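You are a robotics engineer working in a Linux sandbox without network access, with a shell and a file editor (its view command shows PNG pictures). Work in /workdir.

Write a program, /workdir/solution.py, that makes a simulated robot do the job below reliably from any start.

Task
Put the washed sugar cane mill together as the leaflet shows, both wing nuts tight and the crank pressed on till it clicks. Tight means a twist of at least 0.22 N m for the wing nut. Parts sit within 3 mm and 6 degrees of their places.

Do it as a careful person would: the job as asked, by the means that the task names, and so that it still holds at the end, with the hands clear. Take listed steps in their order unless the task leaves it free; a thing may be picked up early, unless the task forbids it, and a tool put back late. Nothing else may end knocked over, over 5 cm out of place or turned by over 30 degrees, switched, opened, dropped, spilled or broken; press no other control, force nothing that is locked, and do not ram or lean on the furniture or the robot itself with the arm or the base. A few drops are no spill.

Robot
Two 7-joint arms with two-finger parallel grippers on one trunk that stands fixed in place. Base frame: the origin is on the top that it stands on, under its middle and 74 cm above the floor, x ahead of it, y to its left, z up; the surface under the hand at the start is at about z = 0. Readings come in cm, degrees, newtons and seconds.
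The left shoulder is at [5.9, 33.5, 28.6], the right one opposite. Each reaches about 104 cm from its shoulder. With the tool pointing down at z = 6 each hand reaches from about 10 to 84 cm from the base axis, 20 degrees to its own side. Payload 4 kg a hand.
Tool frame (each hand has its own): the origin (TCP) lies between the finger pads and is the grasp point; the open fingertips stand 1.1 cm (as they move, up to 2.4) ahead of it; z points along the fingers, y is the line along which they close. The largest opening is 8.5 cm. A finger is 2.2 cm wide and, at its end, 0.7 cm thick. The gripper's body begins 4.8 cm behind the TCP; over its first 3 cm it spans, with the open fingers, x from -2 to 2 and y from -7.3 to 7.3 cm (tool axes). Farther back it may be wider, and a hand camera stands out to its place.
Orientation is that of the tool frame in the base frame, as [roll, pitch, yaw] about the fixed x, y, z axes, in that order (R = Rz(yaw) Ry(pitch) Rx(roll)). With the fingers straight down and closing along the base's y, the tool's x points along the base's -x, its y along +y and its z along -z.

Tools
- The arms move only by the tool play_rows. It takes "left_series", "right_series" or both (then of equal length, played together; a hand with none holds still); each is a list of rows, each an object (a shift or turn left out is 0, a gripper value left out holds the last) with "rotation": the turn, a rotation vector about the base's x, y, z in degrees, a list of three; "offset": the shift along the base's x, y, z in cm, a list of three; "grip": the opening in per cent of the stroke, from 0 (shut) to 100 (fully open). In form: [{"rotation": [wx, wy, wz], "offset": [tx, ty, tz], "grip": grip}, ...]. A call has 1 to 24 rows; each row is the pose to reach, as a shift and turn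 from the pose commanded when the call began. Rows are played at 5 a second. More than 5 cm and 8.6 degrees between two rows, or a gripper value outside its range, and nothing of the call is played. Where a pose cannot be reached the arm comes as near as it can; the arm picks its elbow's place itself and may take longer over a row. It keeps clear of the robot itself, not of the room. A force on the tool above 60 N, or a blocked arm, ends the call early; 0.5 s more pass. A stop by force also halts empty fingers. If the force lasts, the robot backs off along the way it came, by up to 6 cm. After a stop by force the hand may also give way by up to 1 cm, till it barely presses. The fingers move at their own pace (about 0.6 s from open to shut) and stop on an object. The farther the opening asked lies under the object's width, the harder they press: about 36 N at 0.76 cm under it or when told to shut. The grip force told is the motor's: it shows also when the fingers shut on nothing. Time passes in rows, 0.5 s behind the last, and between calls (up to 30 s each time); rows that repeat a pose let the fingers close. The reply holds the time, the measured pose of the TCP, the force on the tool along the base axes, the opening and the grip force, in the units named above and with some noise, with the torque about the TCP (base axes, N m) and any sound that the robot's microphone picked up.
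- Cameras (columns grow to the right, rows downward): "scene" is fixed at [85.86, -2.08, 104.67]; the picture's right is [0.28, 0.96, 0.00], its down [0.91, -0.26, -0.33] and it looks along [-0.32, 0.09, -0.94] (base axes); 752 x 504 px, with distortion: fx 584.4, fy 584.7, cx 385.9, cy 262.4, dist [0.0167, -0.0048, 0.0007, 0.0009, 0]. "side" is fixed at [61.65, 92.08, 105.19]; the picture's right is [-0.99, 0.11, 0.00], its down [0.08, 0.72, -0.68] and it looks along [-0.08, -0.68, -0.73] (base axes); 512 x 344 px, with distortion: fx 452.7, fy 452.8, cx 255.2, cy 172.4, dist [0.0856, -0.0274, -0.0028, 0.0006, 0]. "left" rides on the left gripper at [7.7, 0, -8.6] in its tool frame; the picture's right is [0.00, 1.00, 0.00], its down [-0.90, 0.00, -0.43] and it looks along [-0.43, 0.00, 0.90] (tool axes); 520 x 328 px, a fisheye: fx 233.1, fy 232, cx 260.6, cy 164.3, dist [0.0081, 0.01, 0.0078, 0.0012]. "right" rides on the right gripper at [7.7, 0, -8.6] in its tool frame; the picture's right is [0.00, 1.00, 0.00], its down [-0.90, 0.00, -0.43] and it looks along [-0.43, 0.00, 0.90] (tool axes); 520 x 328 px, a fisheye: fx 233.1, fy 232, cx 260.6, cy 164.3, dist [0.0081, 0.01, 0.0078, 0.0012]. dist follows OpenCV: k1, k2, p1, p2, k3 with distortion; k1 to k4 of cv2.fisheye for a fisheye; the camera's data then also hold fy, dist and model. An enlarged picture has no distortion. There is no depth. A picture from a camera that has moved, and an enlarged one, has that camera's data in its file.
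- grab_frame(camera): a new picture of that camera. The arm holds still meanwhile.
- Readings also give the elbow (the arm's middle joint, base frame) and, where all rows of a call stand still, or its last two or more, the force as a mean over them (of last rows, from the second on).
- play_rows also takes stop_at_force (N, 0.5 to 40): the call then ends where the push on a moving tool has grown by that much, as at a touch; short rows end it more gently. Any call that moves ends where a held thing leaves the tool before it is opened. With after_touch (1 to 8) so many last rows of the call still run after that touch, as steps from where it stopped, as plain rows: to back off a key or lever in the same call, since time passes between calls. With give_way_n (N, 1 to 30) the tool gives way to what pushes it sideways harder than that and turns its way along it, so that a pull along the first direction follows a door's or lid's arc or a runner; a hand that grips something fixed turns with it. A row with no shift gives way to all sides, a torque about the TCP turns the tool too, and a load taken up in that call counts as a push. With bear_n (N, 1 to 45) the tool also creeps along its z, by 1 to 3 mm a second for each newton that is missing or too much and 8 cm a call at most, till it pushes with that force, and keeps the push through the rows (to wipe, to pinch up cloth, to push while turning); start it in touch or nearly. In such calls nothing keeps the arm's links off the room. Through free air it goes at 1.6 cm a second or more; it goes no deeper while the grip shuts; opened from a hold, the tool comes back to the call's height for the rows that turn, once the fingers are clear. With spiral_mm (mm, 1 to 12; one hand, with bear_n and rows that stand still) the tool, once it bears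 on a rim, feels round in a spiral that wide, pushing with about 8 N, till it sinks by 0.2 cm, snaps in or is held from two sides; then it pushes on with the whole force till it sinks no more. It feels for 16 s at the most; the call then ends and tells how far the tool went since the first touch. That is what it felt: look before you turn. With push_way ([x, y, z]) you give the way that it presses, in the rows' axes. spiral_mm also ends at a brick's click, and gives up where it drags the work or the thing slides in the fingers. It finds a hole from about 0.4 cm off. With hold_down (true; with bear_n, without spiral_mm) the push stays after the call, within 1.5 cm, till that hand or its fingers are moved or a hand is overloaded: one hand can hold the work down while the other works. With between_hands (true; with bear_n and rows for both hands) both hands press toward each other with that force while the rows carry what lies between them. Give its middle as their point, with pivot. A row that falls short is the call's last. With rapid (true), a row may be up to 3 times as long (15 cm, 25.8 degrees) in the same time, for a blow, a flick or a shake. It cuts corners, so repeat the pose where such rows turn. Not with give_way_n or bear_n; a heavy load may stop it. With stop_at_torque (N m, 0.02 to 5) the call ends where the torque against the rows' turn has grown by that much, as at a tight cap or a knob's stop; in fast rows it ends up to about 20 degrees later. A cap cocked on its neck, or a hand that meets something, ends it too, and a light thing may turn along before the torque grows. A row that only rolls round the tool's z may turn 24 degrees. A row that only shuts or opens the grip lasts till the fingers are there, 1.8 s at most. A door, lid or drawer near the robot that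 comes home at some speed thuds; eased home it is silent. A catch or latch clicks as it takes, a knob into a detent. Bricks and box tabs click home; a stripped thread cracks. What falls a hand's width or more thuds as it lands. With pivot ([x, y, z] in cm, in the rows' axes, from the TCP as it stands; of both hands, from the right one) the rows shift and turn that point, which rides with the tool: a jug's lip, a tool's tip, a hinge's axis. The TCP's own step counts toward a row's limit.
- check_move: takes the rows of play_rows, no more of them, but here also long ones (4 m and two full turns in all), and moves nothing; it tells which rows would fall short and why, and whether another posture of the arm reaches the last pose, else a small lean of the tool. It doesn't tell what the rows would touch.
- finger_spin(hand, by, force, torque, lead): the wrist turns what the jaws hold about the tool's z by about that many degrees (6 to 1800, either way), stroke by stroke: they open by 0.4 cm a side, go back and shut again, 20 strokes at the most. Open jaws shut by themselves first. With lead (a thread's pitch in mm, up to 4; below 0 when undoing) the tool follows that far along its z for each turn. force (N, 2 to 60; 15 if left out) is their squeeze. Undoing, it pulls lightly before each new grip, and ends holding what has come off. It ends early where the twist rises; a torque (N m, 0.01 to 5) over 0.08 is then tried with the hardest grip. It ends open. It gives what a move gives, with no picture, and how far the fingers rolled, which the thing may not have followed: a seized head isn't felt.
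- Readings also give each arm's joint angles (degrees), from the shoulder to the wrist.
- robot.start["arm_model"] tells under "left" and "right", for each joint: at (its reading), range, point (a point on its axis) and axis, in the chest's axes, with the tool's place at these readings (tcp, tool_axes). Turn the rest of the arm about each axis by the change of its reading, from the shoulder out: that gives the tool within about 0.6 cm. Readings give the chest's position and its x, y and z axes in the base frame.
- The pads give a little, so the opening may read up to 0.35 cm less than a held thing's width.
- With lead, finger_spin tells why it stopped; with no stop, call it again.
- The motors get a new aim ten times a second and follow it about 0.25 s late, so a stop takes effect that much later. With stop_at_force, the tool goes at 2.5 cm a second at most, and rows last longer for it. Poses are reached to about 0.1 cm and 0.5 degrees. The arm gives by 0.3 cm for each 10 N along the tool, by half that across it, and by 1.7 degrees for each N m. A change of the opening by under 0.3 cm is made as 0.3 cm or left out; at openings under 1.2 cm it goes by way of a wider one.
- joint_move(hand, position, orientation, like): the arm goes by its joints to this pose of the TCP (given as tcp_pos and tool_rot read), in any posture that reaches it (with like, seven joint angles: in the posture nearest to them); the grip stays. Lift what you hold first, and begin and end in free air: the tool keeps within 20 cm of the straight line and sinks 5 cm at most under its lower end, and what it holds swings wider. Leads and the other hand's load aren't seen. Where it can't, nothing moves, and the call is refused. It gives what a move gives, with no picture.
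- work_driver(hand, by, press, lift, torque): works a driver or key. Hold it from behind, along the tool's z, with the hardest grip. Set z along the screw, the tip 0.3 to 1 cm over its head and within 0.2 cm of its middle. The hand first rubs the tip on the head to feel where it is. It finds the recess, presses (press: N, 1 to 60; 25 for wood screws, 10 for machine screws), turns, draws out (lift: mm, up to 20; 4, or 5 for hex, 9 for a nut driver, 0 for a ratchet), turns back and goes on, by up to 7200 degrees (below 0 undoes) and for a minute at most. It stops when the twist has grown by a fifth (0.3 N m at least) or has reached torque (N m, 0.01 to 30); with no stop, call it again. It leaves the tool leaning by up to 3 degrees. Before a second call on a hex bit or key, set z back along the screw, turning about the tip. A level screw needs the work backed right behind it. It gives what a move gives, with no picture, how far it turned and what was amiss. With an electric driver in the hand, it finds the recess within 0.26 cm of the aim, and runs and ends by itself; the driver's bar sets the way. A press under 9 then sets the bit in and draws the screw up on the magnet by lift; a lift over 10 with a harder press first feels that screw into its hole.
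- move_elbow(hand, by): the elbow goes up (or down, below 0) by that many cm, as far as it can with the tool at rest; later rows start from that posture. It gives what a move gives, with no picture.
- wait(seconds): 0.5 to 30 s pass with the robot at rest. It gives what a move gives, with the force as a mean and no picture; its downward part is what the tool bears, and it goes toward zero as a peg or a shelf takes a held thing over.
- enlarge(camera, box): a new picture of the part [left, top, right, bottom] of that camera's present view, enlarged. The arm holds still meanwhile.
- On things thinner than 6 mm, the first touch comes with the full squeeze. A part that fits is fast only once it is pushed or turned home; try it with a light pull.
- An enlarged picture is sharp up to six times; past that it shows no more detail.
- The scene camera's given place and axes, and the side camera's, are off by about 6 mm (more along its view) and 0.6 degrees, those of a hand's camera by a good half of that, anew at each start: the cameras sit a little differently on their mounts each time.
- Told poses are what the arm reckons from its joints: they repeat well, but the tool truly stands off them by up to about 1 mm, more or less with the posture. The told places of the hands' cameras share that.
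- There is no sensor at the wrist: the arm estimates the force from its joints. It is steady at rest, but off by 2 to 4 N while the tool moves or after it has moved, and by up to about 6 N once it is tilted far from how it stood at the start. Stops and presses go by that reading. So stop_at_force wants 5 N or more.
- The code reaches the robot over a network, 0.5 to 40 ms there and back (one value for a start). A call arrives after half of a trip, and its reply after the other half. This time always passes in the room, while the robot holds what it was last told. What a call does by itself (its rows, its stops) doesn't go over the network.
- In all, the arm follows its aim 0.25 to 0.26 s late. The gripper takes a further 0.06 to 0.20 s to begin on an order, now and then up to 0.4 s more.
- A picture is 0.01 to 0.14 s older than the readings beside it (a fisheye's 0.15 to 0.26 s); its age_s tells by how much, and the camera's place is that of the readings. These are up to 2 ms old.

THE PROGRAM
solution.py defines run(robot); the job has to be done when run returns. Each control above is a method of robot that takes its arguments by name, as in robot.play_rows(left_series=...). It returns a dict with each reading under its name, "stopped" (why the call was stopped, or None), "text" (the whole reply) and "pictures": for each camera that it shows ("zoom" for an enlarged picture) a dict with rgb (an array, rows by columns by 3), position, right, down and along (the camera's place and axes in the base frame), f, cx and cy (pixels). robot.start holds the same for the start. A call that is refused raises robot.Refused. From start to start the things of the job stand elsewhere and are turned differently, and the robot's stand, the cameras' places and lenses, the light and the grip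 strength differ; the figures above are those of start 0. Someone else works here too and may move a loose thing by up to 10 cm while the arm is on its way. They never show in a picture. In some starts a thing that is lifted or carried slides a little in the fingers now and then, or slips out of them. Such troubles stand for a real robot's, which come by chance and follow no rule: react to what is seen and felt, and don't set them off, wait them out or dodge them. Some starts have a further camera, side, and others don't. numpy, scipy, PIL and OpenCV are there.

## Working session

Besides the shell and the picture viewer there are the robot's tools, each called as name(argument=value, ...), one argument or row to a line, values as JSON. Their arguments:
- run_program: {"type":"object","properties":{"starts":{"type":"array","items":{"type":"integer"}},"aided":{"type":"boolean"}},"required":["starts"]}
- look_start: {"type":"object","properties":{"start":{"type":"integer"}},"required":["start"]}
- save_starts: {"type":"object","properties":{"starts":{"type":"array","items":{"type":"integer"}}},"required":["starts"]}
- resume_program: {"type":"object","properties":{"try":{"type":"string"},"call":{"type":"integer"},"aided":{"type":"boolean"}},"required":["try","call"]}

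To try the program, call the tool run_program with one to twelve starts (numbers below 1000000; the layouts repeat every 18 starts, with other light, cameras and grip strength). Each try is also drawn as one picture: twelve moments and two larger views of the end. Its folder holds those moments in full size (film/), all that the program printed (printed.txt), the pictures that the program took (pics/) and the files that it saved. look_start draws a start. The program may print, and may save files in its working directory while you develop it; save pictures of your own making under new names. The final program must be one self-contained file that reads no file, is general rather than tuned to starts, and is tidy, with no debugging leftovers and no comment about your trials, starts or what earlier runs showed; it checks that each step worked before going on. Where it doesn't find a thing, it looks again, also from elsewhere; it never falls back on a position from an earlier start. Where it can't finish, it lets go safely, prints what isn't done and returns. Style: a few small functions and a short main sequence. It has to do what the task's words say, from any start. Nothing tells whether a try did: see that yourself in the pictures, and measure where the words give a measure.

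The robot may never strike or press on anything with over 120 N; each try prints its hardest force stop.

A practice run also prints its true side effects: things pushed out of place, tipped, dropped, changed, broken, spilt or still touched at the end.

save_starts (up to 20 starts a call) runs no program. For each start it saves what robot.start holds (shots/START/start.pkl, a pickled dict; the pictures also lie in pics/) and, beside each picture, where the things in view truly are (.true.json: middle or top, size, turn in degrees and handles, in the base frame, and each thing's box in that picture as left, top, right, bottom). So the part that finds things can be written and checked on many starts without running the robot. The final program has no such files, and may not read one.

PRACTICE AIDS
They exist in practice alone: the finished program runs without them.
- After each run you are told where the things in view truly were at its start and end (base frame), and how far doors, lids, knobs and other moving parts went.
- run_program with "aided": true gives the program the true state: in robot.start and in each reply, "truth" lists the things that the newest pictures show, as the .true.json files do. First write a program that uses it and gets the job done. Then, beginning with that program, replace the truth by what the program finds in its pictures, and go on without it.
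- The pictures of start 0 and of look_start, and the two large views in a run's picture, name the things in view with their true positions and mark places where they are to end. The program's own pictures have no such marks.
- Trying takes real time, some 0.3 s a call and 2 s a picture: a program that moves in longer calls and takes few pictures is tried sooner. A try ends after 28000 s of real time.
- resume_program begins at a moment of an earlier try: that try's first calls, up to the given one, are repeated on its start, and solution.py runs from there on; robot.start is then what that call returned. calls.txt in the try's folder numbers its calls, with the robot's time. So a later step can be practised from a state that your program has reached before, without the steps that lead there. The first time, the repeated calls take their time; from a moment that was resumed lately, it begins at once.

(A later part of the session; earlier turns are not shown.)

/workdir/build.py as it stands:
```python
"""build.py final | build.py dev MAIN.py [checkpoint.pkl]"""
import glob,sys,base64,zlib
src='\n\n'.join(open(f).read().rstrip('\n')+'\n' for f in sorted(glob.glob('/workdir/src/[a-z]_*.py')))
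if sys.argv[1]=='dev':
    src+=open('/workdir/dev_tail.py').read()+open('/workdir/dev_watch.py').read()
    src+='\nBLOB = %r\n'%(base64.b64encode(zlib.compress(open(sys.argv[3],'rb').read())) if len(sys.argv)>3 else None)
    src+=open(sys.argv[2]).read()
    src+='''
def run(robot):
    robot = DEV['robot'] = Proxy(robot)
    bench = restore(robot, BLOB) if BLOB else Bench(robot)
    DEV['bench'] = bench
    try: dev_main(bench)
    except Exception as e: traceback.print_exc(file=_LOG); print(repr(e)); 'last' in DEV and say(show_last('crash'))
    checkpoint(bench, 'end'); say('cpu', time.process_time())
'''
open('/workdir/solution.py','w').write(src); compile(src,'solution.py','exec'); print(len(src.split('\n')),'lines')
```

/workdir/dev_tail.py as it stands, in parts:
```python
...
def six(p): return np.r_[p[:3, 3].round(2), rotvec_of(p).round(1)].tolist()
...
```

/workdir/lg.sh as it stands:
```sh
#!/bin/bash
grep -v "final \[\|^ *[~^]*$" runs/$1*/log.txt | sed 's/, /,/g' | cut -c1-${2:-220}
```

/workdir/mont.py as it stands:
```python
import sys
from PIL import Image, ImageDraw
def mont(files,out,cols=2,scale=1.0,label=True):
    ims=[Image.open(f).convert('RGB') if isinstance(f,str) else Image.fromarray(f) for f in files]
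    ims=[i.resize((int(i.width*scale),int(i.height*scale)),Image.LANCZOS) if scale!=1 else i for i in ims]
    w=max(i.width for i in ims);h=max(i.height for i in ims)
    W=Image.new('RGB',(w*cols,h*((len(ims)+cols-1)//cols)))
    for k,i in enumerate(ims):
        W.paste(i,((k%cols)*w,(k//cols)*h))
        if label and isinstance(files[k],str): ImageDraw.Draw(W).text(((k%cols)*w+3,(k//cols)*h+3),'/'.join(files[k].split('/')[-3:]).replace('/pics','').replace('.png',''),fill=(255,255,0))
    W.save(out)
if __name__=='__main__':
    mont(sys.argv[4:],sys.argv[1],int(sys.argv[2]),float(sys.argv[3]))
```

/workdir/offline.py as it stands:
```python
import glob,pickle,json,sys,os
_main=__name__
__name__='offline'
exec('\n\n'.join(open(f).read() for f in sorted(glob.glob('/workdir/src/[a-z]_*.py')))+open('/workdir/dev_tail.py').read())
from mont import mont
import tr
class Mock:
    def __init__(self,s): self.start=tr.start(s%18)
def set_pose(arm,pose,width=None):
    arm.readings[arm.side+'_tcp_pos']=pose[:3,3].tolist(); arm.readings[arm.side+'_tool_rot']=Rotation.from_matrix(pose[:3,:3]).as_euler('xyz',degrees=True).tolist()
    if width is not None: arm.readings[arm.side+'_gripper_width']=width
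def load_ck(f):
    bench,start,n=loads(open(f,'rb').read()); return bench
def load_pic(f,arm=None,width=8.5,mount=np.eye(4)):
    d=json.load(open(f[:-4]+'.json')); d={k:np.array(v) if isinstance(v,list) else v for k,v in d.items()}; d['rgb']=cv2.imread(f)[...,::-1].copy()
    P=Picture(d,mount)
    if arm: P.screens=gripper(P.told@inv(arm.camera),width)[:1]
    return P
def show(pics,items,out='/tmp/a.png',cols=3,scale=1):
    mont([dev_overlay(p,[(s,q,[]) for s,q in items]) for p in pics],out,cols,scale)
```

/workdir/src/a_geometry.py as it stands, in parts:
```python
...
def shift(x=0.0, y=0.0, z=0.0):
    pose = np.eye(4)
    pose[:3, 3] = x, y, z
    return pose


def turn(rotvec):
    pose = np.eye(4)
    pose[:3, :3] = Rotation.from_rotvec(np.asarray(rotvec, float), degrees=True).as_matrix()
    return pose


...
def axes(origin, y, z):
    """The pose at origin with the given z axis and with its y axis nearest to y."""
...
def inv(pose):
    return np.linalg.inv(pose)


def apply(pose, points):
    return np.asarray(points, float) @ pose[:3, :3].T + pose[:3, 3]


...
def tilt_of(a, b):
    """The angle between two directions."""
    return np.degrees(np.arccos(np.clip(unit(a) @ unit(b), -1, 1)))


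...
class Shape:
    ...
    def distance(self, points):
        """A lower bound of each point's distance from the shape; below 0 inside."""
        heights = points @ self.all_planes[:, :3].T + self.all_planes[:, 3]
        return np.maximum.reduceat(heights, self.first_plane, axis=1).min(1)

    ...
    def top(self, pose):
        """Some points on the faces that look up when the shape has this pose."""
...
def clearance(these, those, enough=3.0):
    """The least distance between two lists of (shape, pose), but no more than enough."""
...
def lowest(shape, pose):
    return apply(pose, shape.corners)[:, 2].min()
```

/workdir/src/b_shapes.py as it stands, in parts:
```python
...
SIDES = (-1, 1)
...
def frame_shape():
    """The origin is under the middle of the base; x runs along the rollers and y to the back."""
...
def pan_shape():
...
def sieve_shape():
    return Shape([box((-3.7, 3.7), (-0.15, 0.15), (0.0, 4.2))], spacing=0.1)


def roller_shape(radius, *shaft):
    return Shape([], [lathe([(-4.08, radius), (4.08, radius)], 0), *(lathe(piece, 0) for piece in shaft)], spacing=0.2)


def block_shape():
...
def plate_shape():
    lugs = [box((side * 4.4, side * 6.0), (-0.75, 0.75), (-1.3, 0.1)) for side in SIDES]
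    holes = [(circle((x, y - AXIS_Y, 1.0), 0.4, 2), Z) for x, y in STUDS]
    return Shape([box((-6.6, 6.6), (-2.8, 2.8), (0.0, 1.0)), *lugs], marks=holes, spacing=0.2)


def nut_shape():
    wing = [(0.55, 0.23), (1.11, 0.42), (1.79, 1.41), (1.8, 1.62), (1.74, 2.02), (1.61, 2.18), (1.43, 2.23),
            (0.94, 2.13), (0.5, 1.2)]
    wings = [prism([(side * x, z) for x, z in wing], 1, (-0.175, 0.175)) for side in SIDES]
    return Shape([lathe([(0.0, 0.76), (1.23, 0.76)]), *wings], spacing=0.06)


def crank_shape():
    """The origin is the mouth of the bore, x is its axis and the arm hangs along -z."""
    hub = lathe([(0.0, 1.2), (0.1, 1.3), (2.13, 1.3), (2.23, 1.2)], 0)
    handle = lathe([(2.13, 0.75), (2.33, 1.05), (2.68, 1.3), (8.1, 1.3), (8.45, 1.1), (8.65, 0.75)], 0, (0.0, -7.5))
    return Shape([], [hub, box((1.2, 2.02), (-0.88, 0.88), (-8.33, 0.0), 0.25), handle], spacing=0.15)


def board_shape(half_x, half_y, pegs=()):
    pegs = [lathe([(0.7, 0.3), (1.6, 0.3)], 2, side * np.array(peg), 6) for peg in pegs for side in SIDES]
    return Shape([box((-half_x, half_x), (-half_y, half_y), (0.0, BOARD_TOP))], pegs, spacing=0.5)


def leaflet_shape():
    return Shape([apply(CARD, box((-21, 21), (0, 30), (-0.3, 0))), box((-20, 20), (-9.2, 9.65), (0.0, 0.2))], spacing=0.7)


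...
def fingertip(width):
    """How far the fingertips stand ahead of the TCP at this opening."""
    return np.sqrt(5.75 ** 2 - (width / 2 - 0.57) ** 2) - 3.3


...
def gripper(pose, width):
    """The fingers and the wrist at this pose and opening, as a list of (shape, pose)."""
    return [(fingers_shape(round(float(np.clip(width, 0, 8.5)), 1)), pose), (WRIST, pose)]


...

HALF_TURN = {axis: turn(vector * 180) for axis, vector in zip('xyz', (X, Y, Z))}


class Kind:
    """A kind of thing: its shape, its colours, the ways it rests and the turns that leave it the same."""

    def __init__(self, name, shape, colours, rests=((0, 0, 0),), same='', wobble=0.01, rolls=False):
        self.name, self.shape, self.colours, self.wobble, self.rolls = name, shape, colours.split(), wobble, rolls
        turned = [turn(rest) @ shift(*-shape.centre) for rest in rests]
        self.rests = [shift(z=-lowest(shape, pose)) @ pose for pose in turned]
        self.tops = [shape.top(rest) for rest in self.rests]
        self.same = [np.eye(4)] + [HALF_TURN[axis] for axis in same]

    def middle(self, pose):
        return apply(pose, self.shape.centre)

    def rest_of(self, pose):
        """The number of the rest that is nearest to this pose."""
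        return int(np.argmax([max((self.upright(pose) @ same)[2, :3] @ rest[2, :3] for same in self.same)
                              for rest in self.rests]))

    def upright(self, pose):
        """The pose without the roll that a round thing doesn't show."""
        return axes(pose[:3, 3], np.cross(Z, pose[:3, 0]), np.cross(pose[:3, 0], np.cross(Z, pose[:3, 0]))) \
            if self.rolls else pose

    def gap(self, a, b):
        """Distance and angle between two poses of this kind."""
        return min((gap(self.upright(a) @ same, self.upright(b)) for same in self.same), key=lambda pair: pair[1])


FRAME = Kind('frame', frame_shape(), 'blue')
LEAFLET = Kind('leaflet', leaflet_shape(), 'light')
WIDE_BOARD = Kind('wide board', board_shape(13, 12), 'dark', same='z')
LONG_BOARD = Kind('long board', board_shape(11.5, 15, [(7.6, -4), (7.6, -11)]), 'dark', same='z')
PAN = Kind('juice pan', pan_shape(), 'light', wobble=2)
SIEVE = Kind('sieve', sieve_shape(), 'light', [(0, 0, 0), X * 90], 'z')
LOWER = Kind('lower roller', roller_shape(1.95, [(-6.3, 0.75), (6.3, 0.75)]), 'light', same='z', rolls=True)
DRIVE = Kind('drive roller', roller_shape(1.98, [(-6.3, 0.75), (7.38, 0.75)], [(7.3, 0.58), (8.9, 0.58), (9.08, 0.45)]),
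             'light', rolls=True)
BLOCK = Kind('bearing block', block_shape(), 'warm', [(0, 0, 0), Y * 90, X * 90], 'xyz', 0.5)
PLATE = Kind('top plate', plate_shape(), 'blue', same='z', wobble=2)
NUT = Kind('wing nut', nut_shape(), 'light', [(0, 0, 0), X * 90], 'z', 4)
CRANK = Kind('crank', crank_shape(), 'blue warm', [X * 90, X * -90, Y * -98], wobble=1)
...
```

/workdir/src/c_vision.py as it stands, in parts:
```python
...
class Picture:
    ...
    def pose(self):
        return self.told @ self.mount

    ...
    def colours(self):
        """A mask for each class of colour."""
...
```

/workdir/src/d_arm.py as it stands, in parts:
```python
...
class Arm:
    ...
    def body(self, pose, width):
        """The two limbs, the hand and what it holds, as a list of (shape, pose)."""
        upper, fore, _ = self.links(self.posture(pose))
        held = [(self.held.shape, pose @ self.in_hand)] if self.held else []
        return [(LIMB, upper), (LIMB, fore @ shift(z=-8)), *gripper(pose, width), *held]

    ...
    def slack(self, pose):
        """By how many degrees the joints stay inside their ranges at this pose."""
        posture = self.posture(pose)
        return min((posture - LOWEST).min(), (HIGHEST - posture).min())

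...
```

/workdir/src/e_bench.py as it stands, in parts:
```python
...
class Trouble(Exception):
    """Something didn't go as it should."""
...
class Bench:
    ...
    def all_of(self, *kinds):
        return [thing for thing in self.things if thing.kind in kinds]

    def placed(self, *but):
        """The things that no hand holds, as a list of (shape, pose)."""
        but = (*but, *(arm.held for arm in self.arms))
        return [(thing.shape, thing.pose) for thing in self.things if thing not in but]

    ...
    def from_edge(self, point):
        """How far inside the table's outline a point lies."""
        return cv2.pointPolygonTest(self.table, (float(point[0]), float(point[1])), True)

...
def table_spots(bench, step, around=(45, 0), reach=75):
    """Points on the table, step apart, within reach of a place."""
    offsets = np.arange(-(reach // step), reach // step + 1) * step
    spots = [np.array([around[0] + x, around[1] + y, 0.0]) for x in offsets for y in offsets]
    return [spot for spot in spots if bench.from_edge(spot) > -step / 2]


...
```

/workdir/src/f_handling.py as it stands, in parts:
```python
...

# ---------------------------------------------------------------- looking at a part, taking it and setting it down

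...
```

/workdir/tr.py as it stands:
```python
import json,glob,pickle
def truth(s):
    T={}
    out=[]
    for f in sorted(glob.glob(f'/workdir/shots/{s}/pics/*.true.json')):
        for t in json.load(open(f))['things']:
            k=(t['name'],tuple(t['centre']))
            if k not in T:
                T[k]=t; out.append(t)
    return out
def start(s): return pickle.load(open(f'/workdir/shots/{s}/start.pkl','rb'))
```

```bash
cd /workdir && ./lg.sh 017 260
```

```text
[156 41s] sightings bearing block [(2.63,0.73),(1.44,0.34),(1.41,0.21),(1.31,0.23),(1.29,0.23),(1.28,0.24)] err [-0.05,-0.02,0.0] yaw 111.8/112.0 tilt 0.2/0 (call 156)
[156 42s] plan bearing block right grip [0.0,0.0,3.04,127.3,-127.3,0.0] final True pick [10.0,40.0,101.0,0.0,39.0,-12.0] put [25.0,32.0,92.0,-0.0,56.0,13.0] [49.64,-12.63,12.71]
[161 45s]    take ['bearing block'] moved [0.01,-0.01,0.09,-0.1,-0.1,-0.2] share 0.66 fig 2 err [-0.04,-0.03,0.09] yaw 111.6/112.0 tilt 0.1/0 (call 161)
[166 48s]    see_held ['bearing block'] moved [-0.15,-0.01,0.0,0.0,-2.6,0.0] share 0.55 fig 3 err [-0.02,0.05,0.13] yaw 111.9/112.0 tilt 2.4/0 (call 163)
[167 49s] taken bearing block width 1.78 force 35.6 [-4.0,1.3,-2.3] in hand [0.23,-0.02,0.0,-0.0,-2.6,-0.0]
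[171 55s]    see_frame ['frame'] moved [-0.03,0.03,0.01,-0.1,-0.0,0.2] share 0.83 fig 4 
[171 55s]    see_held ['bearing block'] moved [0.02,-0.02,0.12,-0.0,1.1,0.0] share 0.7 fig 5 err [0.05,-0.01,0.25] yaw 102.3/103.0 tilt 1.0/2 (call 171)
[174 58s]    see_frame ['frame'] moved [-0.01,0.01,0.01,-0.0,0.0,0.1] share 0.78 fig 6 
[174 58s]    see_held ['bearing block'] moved [0.01,-0.01,0.01,-0.0,0.4,-0.0] share 0.66 fig 7 err [0.05,0.04,0.19] yaw 102.8/103.0 tilt 0.8/2 (call 174)
[176 61s] let go at [-5.2,3.68,12.62,-0.2,-0.1,-0.1] force [1.4,1.5,3.0]
[178 62s] CHECKPOINT block
[183 66s] sightings bearing block [(2.51,0.7),(1.98,0.46),(1.48,0.3),(1.44,0.32),(1.37,0.29),(1.36,0.3)] err [-0.06,0.01,0.0] yaw -100.9/79.0 tilt 0.2/0 (call 183)
[183 66s] plan bearing block right grip [0.0,0.0,3.04,127.3,-127.3,0.0] final True pick [-16.0,44.0,94.0,0.0,42.0,-5.0] put [36.0,36.0,85.0,-0.0,59.0,24.0] [47.32,-2.47,12.66]
[188 69s]    take ['bearing block'] moved [0.01,-0.04,0.13,-0.2,0.2,0.1] share 0.59 fig 9 err [-0.05,-0.03,0.14] yaw 79.2/79.0 tilt 0.1/0 (call 188)
[193 73s]    see_held ['bearing block'] moved [-0.09,-0.0,-0.0,0.1,-0.1,-0.0] share 0.57 fig 10 err [-0.04,-0.0,0.1] yaw 79.5/79.0 tilt 0.1/1 (call 193)
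[194 74s] taken bearing block width 1.78 force 35.7 [-1.5,1.0,-3.8] in hand [0.09,-0.0,0.0,-0.1,-0.1,0.0]
[199 83s]    see_frame ['frame'] moved [0.06,0.01,0.02,0.1,-0.0,-0.2] share 0.86 fig 11 
[199 84s]    see_held ['bearing block'] moved [0.02,-0.01,-0.02,-0.0,-0.0,0.0] share 0.82 fig 12 err [0.01,-0.02,0.04] yaw 102.7/103.0 tilt 0.1/1 (call 199)
[202 87s]    see_frame ['frame'] moved [0.02,-0.0,0.01,0.1,0.0,-0.1] share 0.88 fig 13 
[202 87s]    see_held ['bearing block'] moved [0.01,-0.01,-0.02,-0.0,-0.0,-0.0] share 0.8 fig 14 err [0.02,0.0,0.06] yaw 102.7/103.0 tilt 0.1/1 (call 202)
[204 90s] let go at [5.18,3.83,12.54,-0.0,0.5,-0.2] force [-2.0,2.7,-0.5]
[206 91s] CHECKPOINT block
[213 98s] sightings drive roller [(2.28,0.59),(1.85,0.52),(1.06,0.29),(1.06,0.3),(1.01,0.3),(0.88,0.25)] err [-0.08,-0.0,-0.01] yaw 90.8/-178.0 tilt 0.0/90 (call 213)
[213 99s] plan drive roller left grip [0.3,0.0,1.38,0.0,180.0,0.0] final True pick [-10.0,38.0,113.0,-3.0,41.0,82.0] put [-43.0,47.0,71.0,0.0,63.0,34.0] [48.55,-7.53,10.56]
[218 104s]    take ['drive roller'] moved [0.03,0.01,-0.09,-0.0,-0.0,-0.1] share 0.55 fig 16 err [-0.05,0.0,-0.1] yaw 90.7/-178.0 tilt 12.0/90 (call 218)
[223 109s]    see_held ['drive roller'] moved [-0.08,-0.01,0.0,-0.0,1.0,0.0] share 0.52 fig 17 err [-0.03,0.03,-0.14] yaw 90.9/-95.0 tilt 11.8/90 (call 223)
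[224 110s] taken drive roller width 4.03 force 35.9 [-2.6,1.0,-5.4] in hand [0.05,-0.01,-0.0,0.0,1.0,-0.0]
[228 117s]    see_frame ['frame'] moved [0.01,-0.08,0.04,-0.1,-0.0,0.2] share 0.86 fig 18 
[228 117s]    see_held ['drive roller'] moved [-0.01,0.03,0.13,-0.0,2.7,0.0] share 0.63 fig 19 err [-0.01,-0.04,-0.02] yaw 102.7/19.0 tilt 2.3/89 (call 226)
[231 120s]    see_frame ['frame'] moved [0.0,0.01,0.04,-0.1,0.0,-0.1] share 0.88 fig 20 
[231 120s]    see_held ['drive roller'] moved [-0.01,0.0,-0.05,-0.0,-0.9,0.1] share 0.66 fig 21 err [-0.06,-0.01,-0.1] yaw 102.3/29.0 tilt 0.7/86 (call 231)
[233 122s]     play_rows stopped in row 7 (left hand): FORCE
[235 135s]     play_rows the left tool went since the first touch: [-0.08,0.2,-0.27] stopped in row 3 (left hand): it sank and bears again,or is held from two sides; the commanded pose is now the measured one
[235 135s] let go at [0.26,3.79,10.48,0.2,0.8,1.5] force [-2.4,1.2,-3.4]
[237 136s] CHECKPOINT roller
[244 144s] sightings top plate [(3.21,0.94),(3.21,0.94),(3.21,0.93),(0.51,0.09),(0.43,0.11),(0.38,0.05)] err [-0.04,0.04,0.21] yaw 137.5/137.0 tilt 4.9/4 (call 244)
[244 145s] plan top plate right grip [0.25,0.0,1.67,179.0,0.0,-18.8] final True pick [4.0,34.0,123.0,10.0,29.0,38.0] put [38.0,38.0,85.0,-12.0,63.0,-59.0] [48.57,-7.58,13.04]
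[249 149s]    take ['top plate'] moved [0.05,0.05,-0.12,0.7,-0.7,0.1] share 0.65 fig 23 err [0.02,0.08,0.09] yaw -42.5/137.0 tilt 4.9/4 (call 249)
[254 153s]    see_held ['top plate'] moved [-0.03,-0.02,-0.01,-0.0,-0.2,-0.2] share 0.75 fig 24 err [-0.06,-0.03,0.09] yaw -42.5/137.0 tilt 4.7/4 (call 254)
[255 154s] taken top plate width 5.6 force 35.8 [-1.3,2.3,-7.5] in hand [0.03,-0.02,0.01,0.1,-0.2,0.2]
[260 162s]    see_frame ['frame'] moved [0.01,-0.02,0.02,-0.0,0.0,0.1] share 0.74 fig 25 
[260 162s]    see_held ['top plate'] moved [0.01,-0.01,-0.04,-0.0,-0.2,-0.0] share 0.72 fig 26 err [0.05,-0.07,-0.02] yaw 102.4/-78.0 tilt 0.3/0 (call 257)
[263 165s]    see_frame ['frame'] moved [0.02,-0.01,0.03,-0.0,0.0,-0.1] share 0.62 fig 27 
[263 165s]    see_held ['top plate'] moved [0.0,-0.0,-0.0,-0.0,-0.0,-0.0] share 0.73 fig 28 err [0.07,-0.17,0.08] yaw 102.8/-77.0 tilt 0.2/0 (call 263)
[265 168s] let go at [0.07,3.78,12.92,0.0,0.2,0.3] force [-1.8,0.9,-3.8]
[267 170s] CHECKPOINT plate
[267 170s] CHECKPOINT end
[267 170s] cpu 16.074337093
```

```bash
cd /workdir && python3 - <<'EOF'
import tr
print(tr.truth(4)[8] if isinstance(tr.truth(4),list) else tr.truth(4))
for s in range(18):
    T=tr.truth(s)
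    print(s,[(t['centre'],t['yaw'],t['tilt']) for t in T if 'nut' in t['name']],'crank',[(t['centre'],t['yaw'],t['tilt']) for t in T if 'crank' in t['name']],[(t['centre'][:2],t['yaw']) for t in T if 'long' in t['name']])
EOF
```

```text
{'name': 'wing nut', 'centre': [55.3, 31.5, 1.6], 'size': [3.6, 1.6, 2.2], 'yaw': -87.0, 'tilt': 90, 'foot_top_z': [0.8, 2.4], 'box': [334, 171, 353, 186]}
0 [([25.3, 28.7, 1.6], 44.0, 90), ([30.7, 30.6, 1.6], 38.0, 90)] crank [([34.7, 20.3, 2.1], -131.0, 90)] [([26.2, 17.0], 139.0)]
1 [([57.4, 34.2, 1.9], 85.0, 0), ([63.8, 38.9, 0.7], -145.0, 120)] crank [([60.4, 22.2, 2.1], 175.0, 90)] [([52.8, 27.0], 85.0)]
2 [([25.7, 29.9, 1.6], -60.0, 90), ([23.7, 37.7, 0.8], 111.0, 90)] crank [([35.1, 23.3, 2.1], -134.0, 90)] [([26.4, 20.5], 136.0)]
3 [([23.4, 27.1, 1.6], -125.0, 90), ([23.3, 32.2, 1.9], 149.0, 0)] crank [([31.9, 23.7, 2.1], -121.0, 90)] [([24.2, 18.9], 149.0)]
4 [([55.3, 31.5, 1.6], -87.0, 90), ([56.9, 41.3, 0.8], 154.0, 90)] crank [([59.1, 22.3, 2.1], 180.0, 90)] [([51.0, 26.5], 90.0)]
5 [([58.5, 38.0, 1.6], -99.0, 90), ([55.2, 50.2, 0.8], -94.0, 90)] crank [([62.0, 30.7, 2.1], -177.0, 90)] [([53.7, 34.5], 93.0)]
6 [([23.3, 24.8, 1.9], 131.0, 0), ([22.1, 37.0, 0.8], -22.0, 90)] crank [([34.1, 18.6, 2.1], -139.0, 90)] [([25.2, 16.5], 131.0)]
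7 [([61.0, 30.4, 1.6], 84.0, 90), ([59.5, 41.0, 0.8], -49.0, 90)] crank [([60.2, 21.5, 2.1], -177.0, 90)] [([51.9, 25.2], 93.0)]
8 [([48.5, 49.3, 1.5], -55.0, 90), ([55.5, 53.9, 1.5], -34.0, 90)] crank [([54.1, 38.7, 2.1], 178.0, 90)] [([46.2, 43.2], 88.0)]
9 [([24.2, 26.9, 1.6], -99.0, 90), ([28.1, 30.9, 1.6], 122.0, 90)] crank [([34.4, 24.5, 2.1], -118.0, 90)] [([26.9, 19.4], 152.0)]
10 [([29.0, 24.5, 1.6], 179.0, 90), ([21.3, 35.8, 0.8], -38.0, 90)] crank [([35.1, 20.4, 2.1], -133.0, 90)] [([26.6, 17.3], 137.0)]
11 [([25.2, 27.6, 1.6], 106.0, 90), ([22.3, 38.2, 0.8], -24.0, 90)] crank [([37.2, 22.6, 2.1], -141.0, 90)] [([28.3, 20.8], 129.0)]
12 [([28.7, 28.3, 1.6], 76.0, 90), ([23.8, 32.2, 1.6], -52.0, 90)] crank [([33.1, 22.2, 2.1], -135.0, 90)] [([24.4, 19.4], 135.0)]
13 [([23.9, 27.4, 1.6], -138.0, 90), ([21.3, 36.2, 0.8], 116.0, 90)] crank [([37.2, 21.5, 2.1], -143.0, 90)] [([28.2, 20.0], 127.0)]
14 [([52.2, 38.8, 1.9], 93.0, 0), ([53.8, 43.5, 0.8], 27.0, 89)] crank [([56.9, 27.4, 2.1], -177.0, 90)] [([48.6, 31.1], 93.0)]
15 [([27.0, 30.8, 1.6], 46.0, 90), ([20.1, 39.8, 0.8], 58.0, 90)] crank [([36.0, 21.8, 2.1], -138.0, 90)] [([27.2, 19.5], 132.0)]
16 [([54.3, 44.2, 1.5], -157.0, 90), ([54.2, 49.0, 1.6], 125.0, 90)] crank [([58.4, 33.0, 2.1], 174.0, 90)] [([50.8, 38.0], 84.0)]
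17 [([24.9, 25.4, 1.6], 86.0, 90), ([30.5, 31.5, 1.6], 7.0, 90)] crank [([35.4, 23.1, 2.1], -126.0, 90)] [([27.3, 19.0], 144.0)]
```

View /workdir/runs/017_start4/film.png

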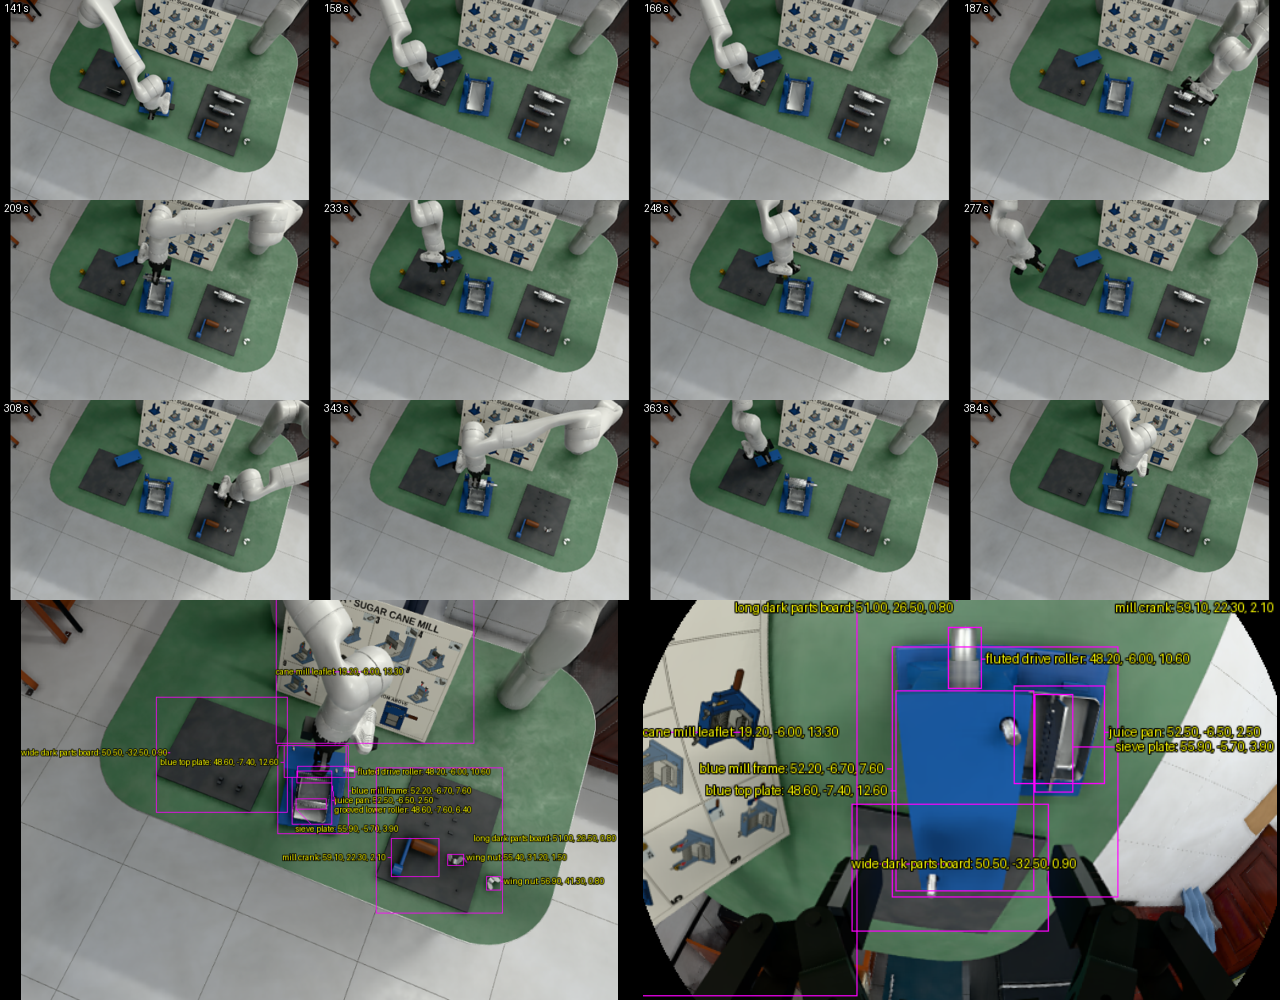

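```bash
cd /workdir && python3 - <<'EOF'
s=open('src/b_shapes.py').read()
a=s.index('HALF_TURN =')
s=s[:a]+'''class Kind:
    """A kind of thing: its shape, its colours, the ways it rests and the turns that leave it the same.

    wobble is by how many degrees it may be off a rest; rolls is the axis that it rolls about when it lies.
    """

    def __init__(self, name, shape, colours, rests=((0, 0, 0),), same=(), wobble=0.01, rolls=None):
        self.name, self.shape, self.colours, self.wobble, self.rolls = name, shape, colours.split(), wobble, rolls
        turned = [turn(rest) @ shift(*-shape.centre) for rest in rests]
        self.rests = [shift(z=-lowest(shape, pose)) @ pose for pose in turned]
        self.tops = [shape.top(rest) for rest in self.rests]
        self.same = [np.eye(4)] + [turn(rotvec) for rotvec in same]

    def middle(self, pose):
        return apply(pose, self.shape.centre)

    def level(self, pose):
        """The pose of a lying round thing without its roll."""
        up = pose[2, :3]
        if self.rolls is None or abs(up @ self.rolls) > 0.7:
            return pose
        return pose @ turn(self.rolls * -np.degrees(np.arctan(up @ np.roll(self.rolls, 1) / (up @ np.roll(self.rolls, 2)))))

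    def variants(self, pose):
        """The poses in which the thing is as good as at this one."""
        return [self.level(pose) @ same for same in self.same]

    def gap(self, a, b):
        """Distance and angle between two poses of this kind."""
        return min((gap(variant, self.level(b)) for variant in self.variants(a)), key=lambda pair: pair[1])


ROLLS = [X * 12, X * -12, X * 25, X * -25]
FRAME = Kind('frame', frame_shape(), 'blue')
LEAFLET = Kind('leaflet', leaflet_shape(), 'light')
WIDE_BOARD = Kind('wide board', board_shape(13, 12), 'dark', same=[Z * 180])
LONG_BOARD = Kind('long board', board_shape(11.5, 15, [(7.6, -4), (7.6, -11)]), 'dark', same=[Z * 180])
PAN = Kind('juice pan', pan_shape(), 'light', wobble=2)
SIEVE = Kind('sieve', sieve_shape(), 'light', [(0, 0, 0), X * 90], [Z * 180])
LOWER = Kind('lower roller', roller_shape(1.95, [(-6.3, 0.75), (6.3, 0.75)]), 'light', same=[Z * 180, *ROLLS], rolls=X)
DRIVE = Kind('drive roller', roller_shape(1.98, [(-6.3, 0.75), (7.38, 0.75)], [(7.3, 0.58), (8.9, 0.58), (9.08, 0.45)]),
             'light', same=ROLLS, rolls=X)
BLOCK = Kind('bearing block', block_shape(), 'warm', [(0, 0, 0), Y * 90, X * 90], np.eye(3) * 180, 0.3)
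PLATE = Kind('top plate', plate_shape(), 'blue', same=[Z * 180], wobble=2)
NUT = Kind('wing nut', nut_shape(), 'light', [(0, 0, 0), X * 90, X * 121], [Z * 180], 1, Z)
CRANK = Kind('crank', crank_shape(), 'blue warm', [X * 90, X * -90, Y * -99], wobble=1)
BOARDS = (LONG_BOARD, WIDE_BOARD)
PARTS = (PLATE, CRANK, BLOCK, BLOCK, PAN, DRIVE, LOWER, NUT, NUT, SIEVE)
'''
open('src/b_shapes.py','w').write(s)
EOF
cat > /tmp/t3.py <<'EOF'
exec(open('/workdir/offline.py').read())
for r in (-20,15):
    p=turn(Z*40)@NUT.rests[1]@turn(Z*r); print(NUT.level(p)[2,:3].round(3))
    p=turn(Z*40)@DRIVE.rests[0]@turn(X*r); print(DRIVE.level(p)[2,:3].round(3))
print([six(r) for r in CRANK.rests]); 
c=apply(CRANK.rests[2],CRANK.shape.corners); print(c[c[:,2]<0.12].round(2))
c=apply(NUT.rests[2],NUT.shape.corners); print(c[c[:,2]<0.06].round(2))
b=load_ck('runs/017_start4/ck_0267_plate.pkl'); print(b.left.lengths)
for t in b.things: print(t.kind.name,six(t.pose))
EOF
python3 /tmp/t3.py
```

```text
[-0.  1.  0.]
[ 0. -0.  1.]
[-0.  1.  0.]
[ 0. -0.  1.]
[[-4.32, -3.75, 1.31, 90.0, 0.0, 0.0], [-4.32, 3.75, 1.31, -90.0, 0.0, 0.0], [-3.03, 0.0, 0.19, -0.0, -99.0, -0.0]]
[[-3.62  1.04  0.09]
 [-3.87  0.85  0.06]
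 [-4.06  0.6   0.03]
 [-4.18  0.31  0.01]
 [-4.22  0.   -0.  ]
 [-4.18 -0.31  0.01]
 [-4.06 -0.6   0.03]
 [-3.87 -0.85  0.06]
 [-3.62 -1.04  0.09]
 [-4.16  0.65  0.11]
 [-4.29  0.34  0.09]
 [-4.33  0.    0.08]
 [-4.29 -0.34  0.09]
 [-4.16 -0.65  0.11]]
[[-0.2   0.28  0.03]
 [-0.    0.29  0.01]
 [ 0.2   0.28  0.03]
 [-1.61 -0.82  0.03]
 [-1.43 -0.87  0.  ]
 [ 1.61 -0.82  0.03]
 [ 1.43 -0.87  0.  ]]
[42.08318785 31.44779325 30.95001292]
frame [52.27, -6.81, 0.03, 0.0, 0.0, 102.6]
leaflet [19.06, -6.74, 0.0, -0.0, 0.0, 90.4]
long board [51.55, 26.14, 0.0, 0.0, 0.0, -90.2]
wide board [50.37, -32.55, 0.0, -0.0, 0.0, 89.8]
top plate [48.59, -7.63, 13.03, 0.0, 0.0, 102.6]
crank [63.0, 17.82, 2.21, 68.3, 69.4, 68.5]
bearing block [49.73, -12.72, 8.48, 0.0, 0.0, 102.6]
bearing block [47.46, -2.55, 8.48, 0.0, 0.0, 102.6]
juice pan [52.52, -6.76, 1.33, 0.0, 0.0, 102.6]
drive roller [48.59, -7.63, 10.58, 0.0, 0.0, 102.6]
lower roller [48.59, -7.63, 6.3, -8.6, -10.7, 102.1]
wing nut [56.71, 31.3, 1.56, 69.7, -68.4, -67.6]
wing nut [56.73, 39.96, 0.76, 24.7, 112.6, 111.3]
sieve [55.93, -5.99, 1.83, 0.0, 0.0, 102.6]
```

```bash
cd /workdir && sed -i 's/Y \* -99\]/Y * -80.3]/' src/b_shapes.py && cat > src/f_plans.py <<'EOF'
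# ---------------------------------------------------------------- ways to hold and to carry the parts

STAND_OFF = 4.5
Carry = collections.namedtuple('Carry', 'cost grip start end')


class Grip:
    """The tool's pose in a part's own axes, the part's width there, and whether it can be fitted so."""

    def __init__(self, pose, width, final, cost):
        self.pose, self.width, self.final, self.cost = pose, width, final, cost
        self.opening = min(8.4, width + 1.5)


def grips(point, closing, approach, width, bite, leans=(0,), final=False, cost=0):
    """Grips whose fingertips reach by bite past a point. They lean about the line of closing, best by the first lean."""
    return [Grip(axes(point, side * closing, apply(turn(closing * lean), approach)) @ shift(z=bite - fingertip(width)),
                 width, final, cost + abs(lean - leans[0])) for lean in leans for side in SIDES]


LEANS = (0, 12, -12, 25, -25)
GRIPS = {
    PAN: grips((0, -7.45, 2.2), Y, -Z, 0.3, 1.15, (0,), True) + grips((0, -7.45, 2.2), Y, -Z, 0.3, 0.9, LEANS, True, 10)
    + grips((0, 7.45, 2.2), Y, -Z, 0.3, 1.2, LEANS) + grips((0, -7.45, 2.2), Y, -Z, 0.3, 1.2, LEANS)
    + grips((4.05, 0, 2.2), X, -Z, 0.3, 1.2, LEANS) + grips((-4.05, 0, 2.2), X, -Z, 0.3, 1.2, LEANS),
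    SIEVE: grips((0, 0, 4.2), Y, -Z, 0.3, 1.4, LEANS, True) + grips((0, 0, 3.4), X, -Y, 7.4, 0.13, (0,), True, 20),
    LOWER: grips((0, 0, 0), Y, -Z, 3.9, 0.9, LEANS, True),
    DRIVE: grips((0.3, 0, 0), Y, -Z, 3.95, 0.9, LEANS, True),
    BLOCK: grips((0, 0, 1.6), X, -Z, 1.8, 1.0, (0,), True) + grips((0, 0, 1.6), X, -Z, 1.8, 1.5, LEANS)
    + grips((0, 0, 0), Y, -X, 2.38, 0.0, (-45, -30, -60)) + grips((0, 0, 0), X, -Y, 1.8, 0.0, (45, 30, 60)),
    PLATE: grips((0, 0, 0.5), Y, -Z, 5.6, 0.8, LEANS, True),
    NUT: grips((0, 0, 2.2), Y, -Z, 0.35, 0.85, (0,), True) + grips((0, -0.45, 1.3), X, -Y, 3.55, 0.0, (15,))
    + grips((0, -0.27, 1.2), X, -Y, 3.55, 0.0, (25,), cost=30) + grips((0, 0.085, 1.12), X, -Y, 3.55, 0.0, (15,), cost=60)
    + grips((0, -0.27, 2.2), X, -Y, 3.55, 0.0, (-25,), cost=30),
    CRANK: grips((1.1, 0, 0), Y, -X, 2.6, 0.5, (-40, -25, -55, -10, -65), True)
    + grips((4.8, 0, -7.5), Z, Y, 2.6, 0.5, (45, 30, 60, 0, -30)) + grips((4.8, 0, -7.5), Z, -Y, 2.6, 0.5, (-45, -30, -60, 0, 30)),
}


def awkwardness(bench, arm, thing, pose, grip):
    """What it costs the arm to hold the thing at this pose with this grip; inf if it can't."""
    tool = pose @ grip.pose
    back, lean = tool @ shift(z=-STAND_OFF), tilt_of(tool[:3, 2], -Z)
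    if lean > 91 or min(arm.slack(tool), arm.slack(back), arm.slack(shift(z=5) @ tool)) < 3:
        return np.inf
    boards = bench.all_of(*BOARDS)
    floors, others = [(board.shape, board.pose) for board in boards], bench.placed(thing, *boards)
    hands = [gripper(tool, grip.width), gripper(tool, grip.opening), gripper(back, grip.opening)]
    if any(min(lowest(*piece) for piece in hand) < -0.08 or clearance(hand, floors, 0.0) < -0.08 for hand in hands[:2]):
        return np.inf
    room = min(clearance(hand + arm.body(tool, 0)[:2], others + bench.fixtures[:1], 1.5) for hand in hands)
    posture = arm.posture(tool)
    strain = max(0, 25 - arm.slack(tool)) + 0.05 * abs(posture[5]) + 0.1 * abs(posture[3])
    return np.inf if room < 0.1 else grip.cost + 0.5 * lean + strain + 15 / room


def ways(bench, arm, thing, pose, among):
    """For each of these grips that is possible, its least cost and the thing's pose that gives it."""
    costs = {grip: min(((awkwardness(bench, arm, thing, variant, grip), variant) for variant in thing.kind.variants(pose)),
                       key=lambda pair: pair[0]) for grip in among}
    return {grip: pair for grip, pair in costs.items() if pair[0] < np.inf}


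def best_carry(first, second, more=0.0):
    """The cheapest carry with a grip that two sets of ways share; more is added to its cost."""
    return min((Carry(first[grip][0] + second[grip][0] + more, grip, first[grip][1], second[grip][1])
                for grip in first if grip in second), key=lambda carry: carry.cost, default=Carry(np.inf, None, None, None))


def free_spots(bench, arm, thing):
    """Bare places on the table where the arm works easily, the best first."""
    def merit(spot):
        room = min([bench.from_edge(spot)] + [shape.distance(apply(inv(pose), [spot + 0.5 * Z]))[0]
                                              for shape, pose in bench.placed(thing) + bench.fixtures])
        reach = np.linalg.norm((spot - arm.shoulder)[:2])
        return 6 * min(room - thing.shape.radius, 8) - abs(reach - 48) - 0.3 * np.linalg.norm(spot - thing.middle) \
            if room > thing.shape.radius + 1.5 else -np.inf
    merits = sorted(((merit(spot), spot) for spot in table_spots(bench, 3)), key=lambda pair: -pair[0])
    spots = []
    for value, spot in merits:
        if value > -np.inf and len(spots) < 4 and all(np.linalg.norm(spot - other) > 8 for other in spots):
            spots.append(spot)
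    return spots


def stopovers(bench, arm, thing, spot):
    """The ways to hold the thing in each of its rests and turns at a spot."""
    return [ways(bench, arm, thing, shift(*spot) @ turn(Z * yaw) @ rest, GRIPS[thing.kind])
            for rest in thing.kind.rests for yaw in range(0, 360, 30)]


def plan(bench, thing, goal):
    """(arm, carry, whether it ends at the goal) for the first of at most three carries that lead to the goal."""
    arms = sorted(bench.arms, key=lambda arm: np.linalg.norm(thing.middle - arm.shoulder))
    takes = {arm: ways(bench, arm, thing, thing.pose, GRIPS[thing.kind]) for arm in arms}
    fits = {arm: ways(bench, arm, thing, goal, [grip for grip in GRIPS[thing.kind] if grip.final]) for arm in arms}
    for arm in arms:
        if best_carry(takes[arm], fits[arm]).grip:
            return arm, best_carry(takes[arm], fits[arm]), True
    for arm, fitter in ((arm, fitter) for arm in arms for fitter in arms if takes[arm] and fits[fitter]):
        for spot in free_spots(bench, fitter, thing):
            stops = {hand: stopovers(bench, hand, thing, spot) for hand in {arm, fitter}}
            last = [best_carry(stop, fits[fitter]).cost for stop in stops[fitter]]
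            onward = [min(cost, *(best_carry(stop, other, more + 100).cost for other, more in zip(stops[fitter], last)))
                      for stop, cost in zip(stops[fitter], last)]
            carry = min((best_carry(takes[arm], stop, more) for stop, more in zip(stops[arm], onward)), key=lambda c: c.cost)
            if carry.cost < np.inf:
                return arm, carry, False
    raise Trouble(f'no hand has a grip for the {thing.kind.name}')
EOF
git init -q 2>/dev/null; git add -A src dev_tail.py dev_watch.py build.py offline.py >/dev/null 2>&1; git commit -qm wip >/dev/null 2>&1
git mv src/g_steps.py src/h_steps.py; git mv src/f_handling.py src/g_handling.py
sed -i '1s/.*/import collections\nimport functools/' src/a_geometry.py
python3 - <<'EOF'
s=open('/workdir/src/g_handling.py').read()
s=s[s.index('# ---------------------------------------------------------------- looking at a part'):]
open('/workdir/src/g_handling.py','w').write(s)
EOF
python3 - <<'EOF'
import sys; sys.path.insert(0,'/workdir')
import tr
for t in tr.truth(10): print(t)
EOF
cat t_survey.py
```

```text
{'name': 'blue mill frame', 'centre': [47.8, -3.9, 7.6], 'size': [15.0, 18.5, 15.2], 'yaw': 126.0, 'tilt': 0, 'foot_top_z': [0.0, 15.2], 'box': [-13, 25, 134, 159]}
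{'name': 'juice pan', 'centre': [80.3, -25.0, 1.9], 'size': [8.2, 15.0, 2.2], 'yaw': -141.0, 'tilt': 0, 'foot_top_z': [0.8, 3.0], 'box': [37, 201, 79, 252]}
{'name': 'sieve plate', 'centre': [67.2, -13.4, 2.9], 'size': [7.4, 0.3, 4.2], 'yaw': 135.0, 'tilt': 0, 'foot_top_z': [0.8, 5.0], 'box': [53, 176, 74, 207]}
{'name': 'grooved lower roller', 'centre': [24.9, 14.1, 2.8], 'size': [4.0, 4.0, 12.6], 'yaw': -134.0, 'tilt': 90, 'foot_top_z': [0.8, 4.8], 'box': [105, -80, 173, -6]}
{'name': 'fluted drive roller', 'centre': [18.8, 9.6, 2.8], 'size': [4.0, 4.0, 15.4], 'yaw': -133.0, 'tilt': 90, 'foot_top_z': [0.8, 4.8], 'box': [75, -97, 145, -23]}
{'name': 'brass bearing block', 'centre': [65.9, -21.3, 2.4], 'size': [1.8, 2.4, 3.2], 'yaw': 80.0, 'tilt': 0, 'foot_top_z': [0.8, 4.0], 'box': [36, 176, 51, 192]}
{'name': 'brass bearing block', 'centre': [61.5, -5.1, 0.9], 'size': [1.8, 2.4, 3.2], 'yaw': -49.0, 'tilt': 90, 'foot_top_z': [0.0, 1.8], 'box': [79, 156, 91, 175]}
{'name': 'blue top plate', 'centre': [53.2, -24.4, 1.6], 'size': [13.2, 5.6, 2.3], 'yaw': 17.0, 'tilt': 4, 'foot_top_z': [-0.1, 3.3], 'box': [4, 113, 39, 164]}
{'name': 'wing nut', 'centre': [29.0, 24.5, 1.6], 'size': [3.6, 1.6, 2.2], 'yaw': 179.0, 'tilt': 90, 'foot_top_z': [0.8, 2.4], 'box': [194, -41, 215, -17]}
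{'name': 'wing nut', 'centre': [21.3, 35.8, 0.8], 'size': [3.6, 1.6, 2.2], 'yaw': -38.0, 'tilt': 90, 'foot_top_z': [0.0, 1.6], 'box': [268, -82, 289, -64]}
{'name': 'mill crank', 'centre': [35.1, 20.4, 2.1], 'size': [10.1, 2.6, 8.6], 'yaw': -133.0, 'tilt': 90, 'foot_top_z': [0.8, 3.4], 'box': [135, -32, 203, 56]}
{'name': 'cane mill leaflet', 'centre': [26.2, -26.6, 13.3], 'size': [42.0, 19.3, 26.5], 'yaw': 133.0, 'tilt': 0, 'foot_top_z': [0.0, 26.5], 'box': [-14, -75, 79, 117]}
{'name': 'wide dark parts board', 'centre': [65.8, -22.6, 0.9], 'size': [26.0, 24.0, 1.8], 'yaw': 135.0, 'tilt': 0, 'foot_top_z': [0.0, 1.8], 'box': [14, 102, 95, 224]}
{'name': 'long dark parts board', 'centre': [26.6, 17.3, 0.8], 'size': [23.0, 30.0, 1.6], 'yaw': 137.0, 'tilt': 0, 'foot_top_z': [0.0, 1.6], 'box': [43, -111, 286, 95]}
from devlib import *
import tr,sys,time
NAMES={'frame':'blue mill frame','leaflet':'cane mill leaflet','wide board':'wide dark parts board','long board':'long dark parts board','juice pan':'juice pan','sieve':'sieve plate','lower roller':'grooved lower roller','drive roller':'fluted drive roller','bearing block':'brass bearing block','top plate':'blue top plate','wing nut':'wing nut','crank':'mill crank'}
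for s in map(int,sys.argv[1:]):
    L=pickle.load(open(glob.glob(f'runs/00[89]_start{s}/log.pkl')[0],'rb')); T=tr.truth(s%18)
    P=Picture(mosaic(L[1:10]),np.eye(4)); table=table_outline(P)
    inside=lambda p: cv2.pointPolygonTest(table,(p[0],p[1]),True)
    grid=[np.array([x,y,0.]) for x in range(14,100,16) for y in range(-64,70,16) if inside((x,y))>-8]
    found=[]; out=[]; off=np.ones(P.size[::-1],np.uint8); cv2.fillConvexPoly(off,P.project(np.c_[table,0*table[:,0]]).astype(np.int32),0); off=cv2.dilate(off,np.ones((9,9)))
    for kind in (LEAFLET,FRAME,PLATE,CRANK,BLOCK,BLOCK,PAN,DRIVE,LOWER,LONG_BOARD,WIDE_BOARD,NUT,NUT,SIEVE):
        t0=time.time()
        taken=[(k.shape,p) for k,p in found if 'board' not in k.name]
        hidden=(cv2.dilate(P.covered(taken+[(MAST,np.eye(4))]+[(COLUMN,shift(6,33*k,0)) for k in SIDES] if kind is not LEAFLET else taken),np.ones((9,9)))|off)>0
        H=search(P,kind,grid,10,hidden,10 if kind is LEAFLET else 5); t1=time.time()
        R=[refine([P],kind.shape,h,[1,1,.5,2,2,5],taken,kind.shape.radius/8) for _,h in H]; R=[(p,s+l,s,l) for (p,s),(l,_) in zip(R,H)]
        if not R: out.append('BAD none '+kind.name); continue
        i=int(np.argmax([r[1] for r in R])); pose=R[i][0]
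        found.append((kind,pose))
        m=kind.middle(pose); c=[t for t in T if t['name']==NAMES[kind.name]]
        t=min(c,key=lambda t:np.linalg.norm(m-t['centre'])) if c else dict(centre=m,yaw=0)
        e=np.linalg.norm((m-t['centre'])[:2])
        out.append(f"{'BAD' if e>3 else '   '} {s} {kind.name:14s} err {e:.1f} dyaw {(np.degrees(np.arctan2(pose[1,0],pose[0,0]))-t['yaw']+180)%360-180:.0f} pick {i} {' '.join('%.2f/%.2f'%r[2:] for r in R)} {t1-t0:.1f}s {time.time()-t1:.1f}s")
    print('\n'.join(out),flush=True)
    cv2.imwrite(f'/tmp/s{s}.png',overlay(P,[(k.shape,p) for k,p in found],1,None,True)[...,::-1])bash: git: command not found
bash: git: command not found
Traceback (most recent call last):
  File "<stdin>", line 1, in <module>
FileNotFoundError: [Errno 2] No such file or directory: '/workdir/src/g_handling.py'
```

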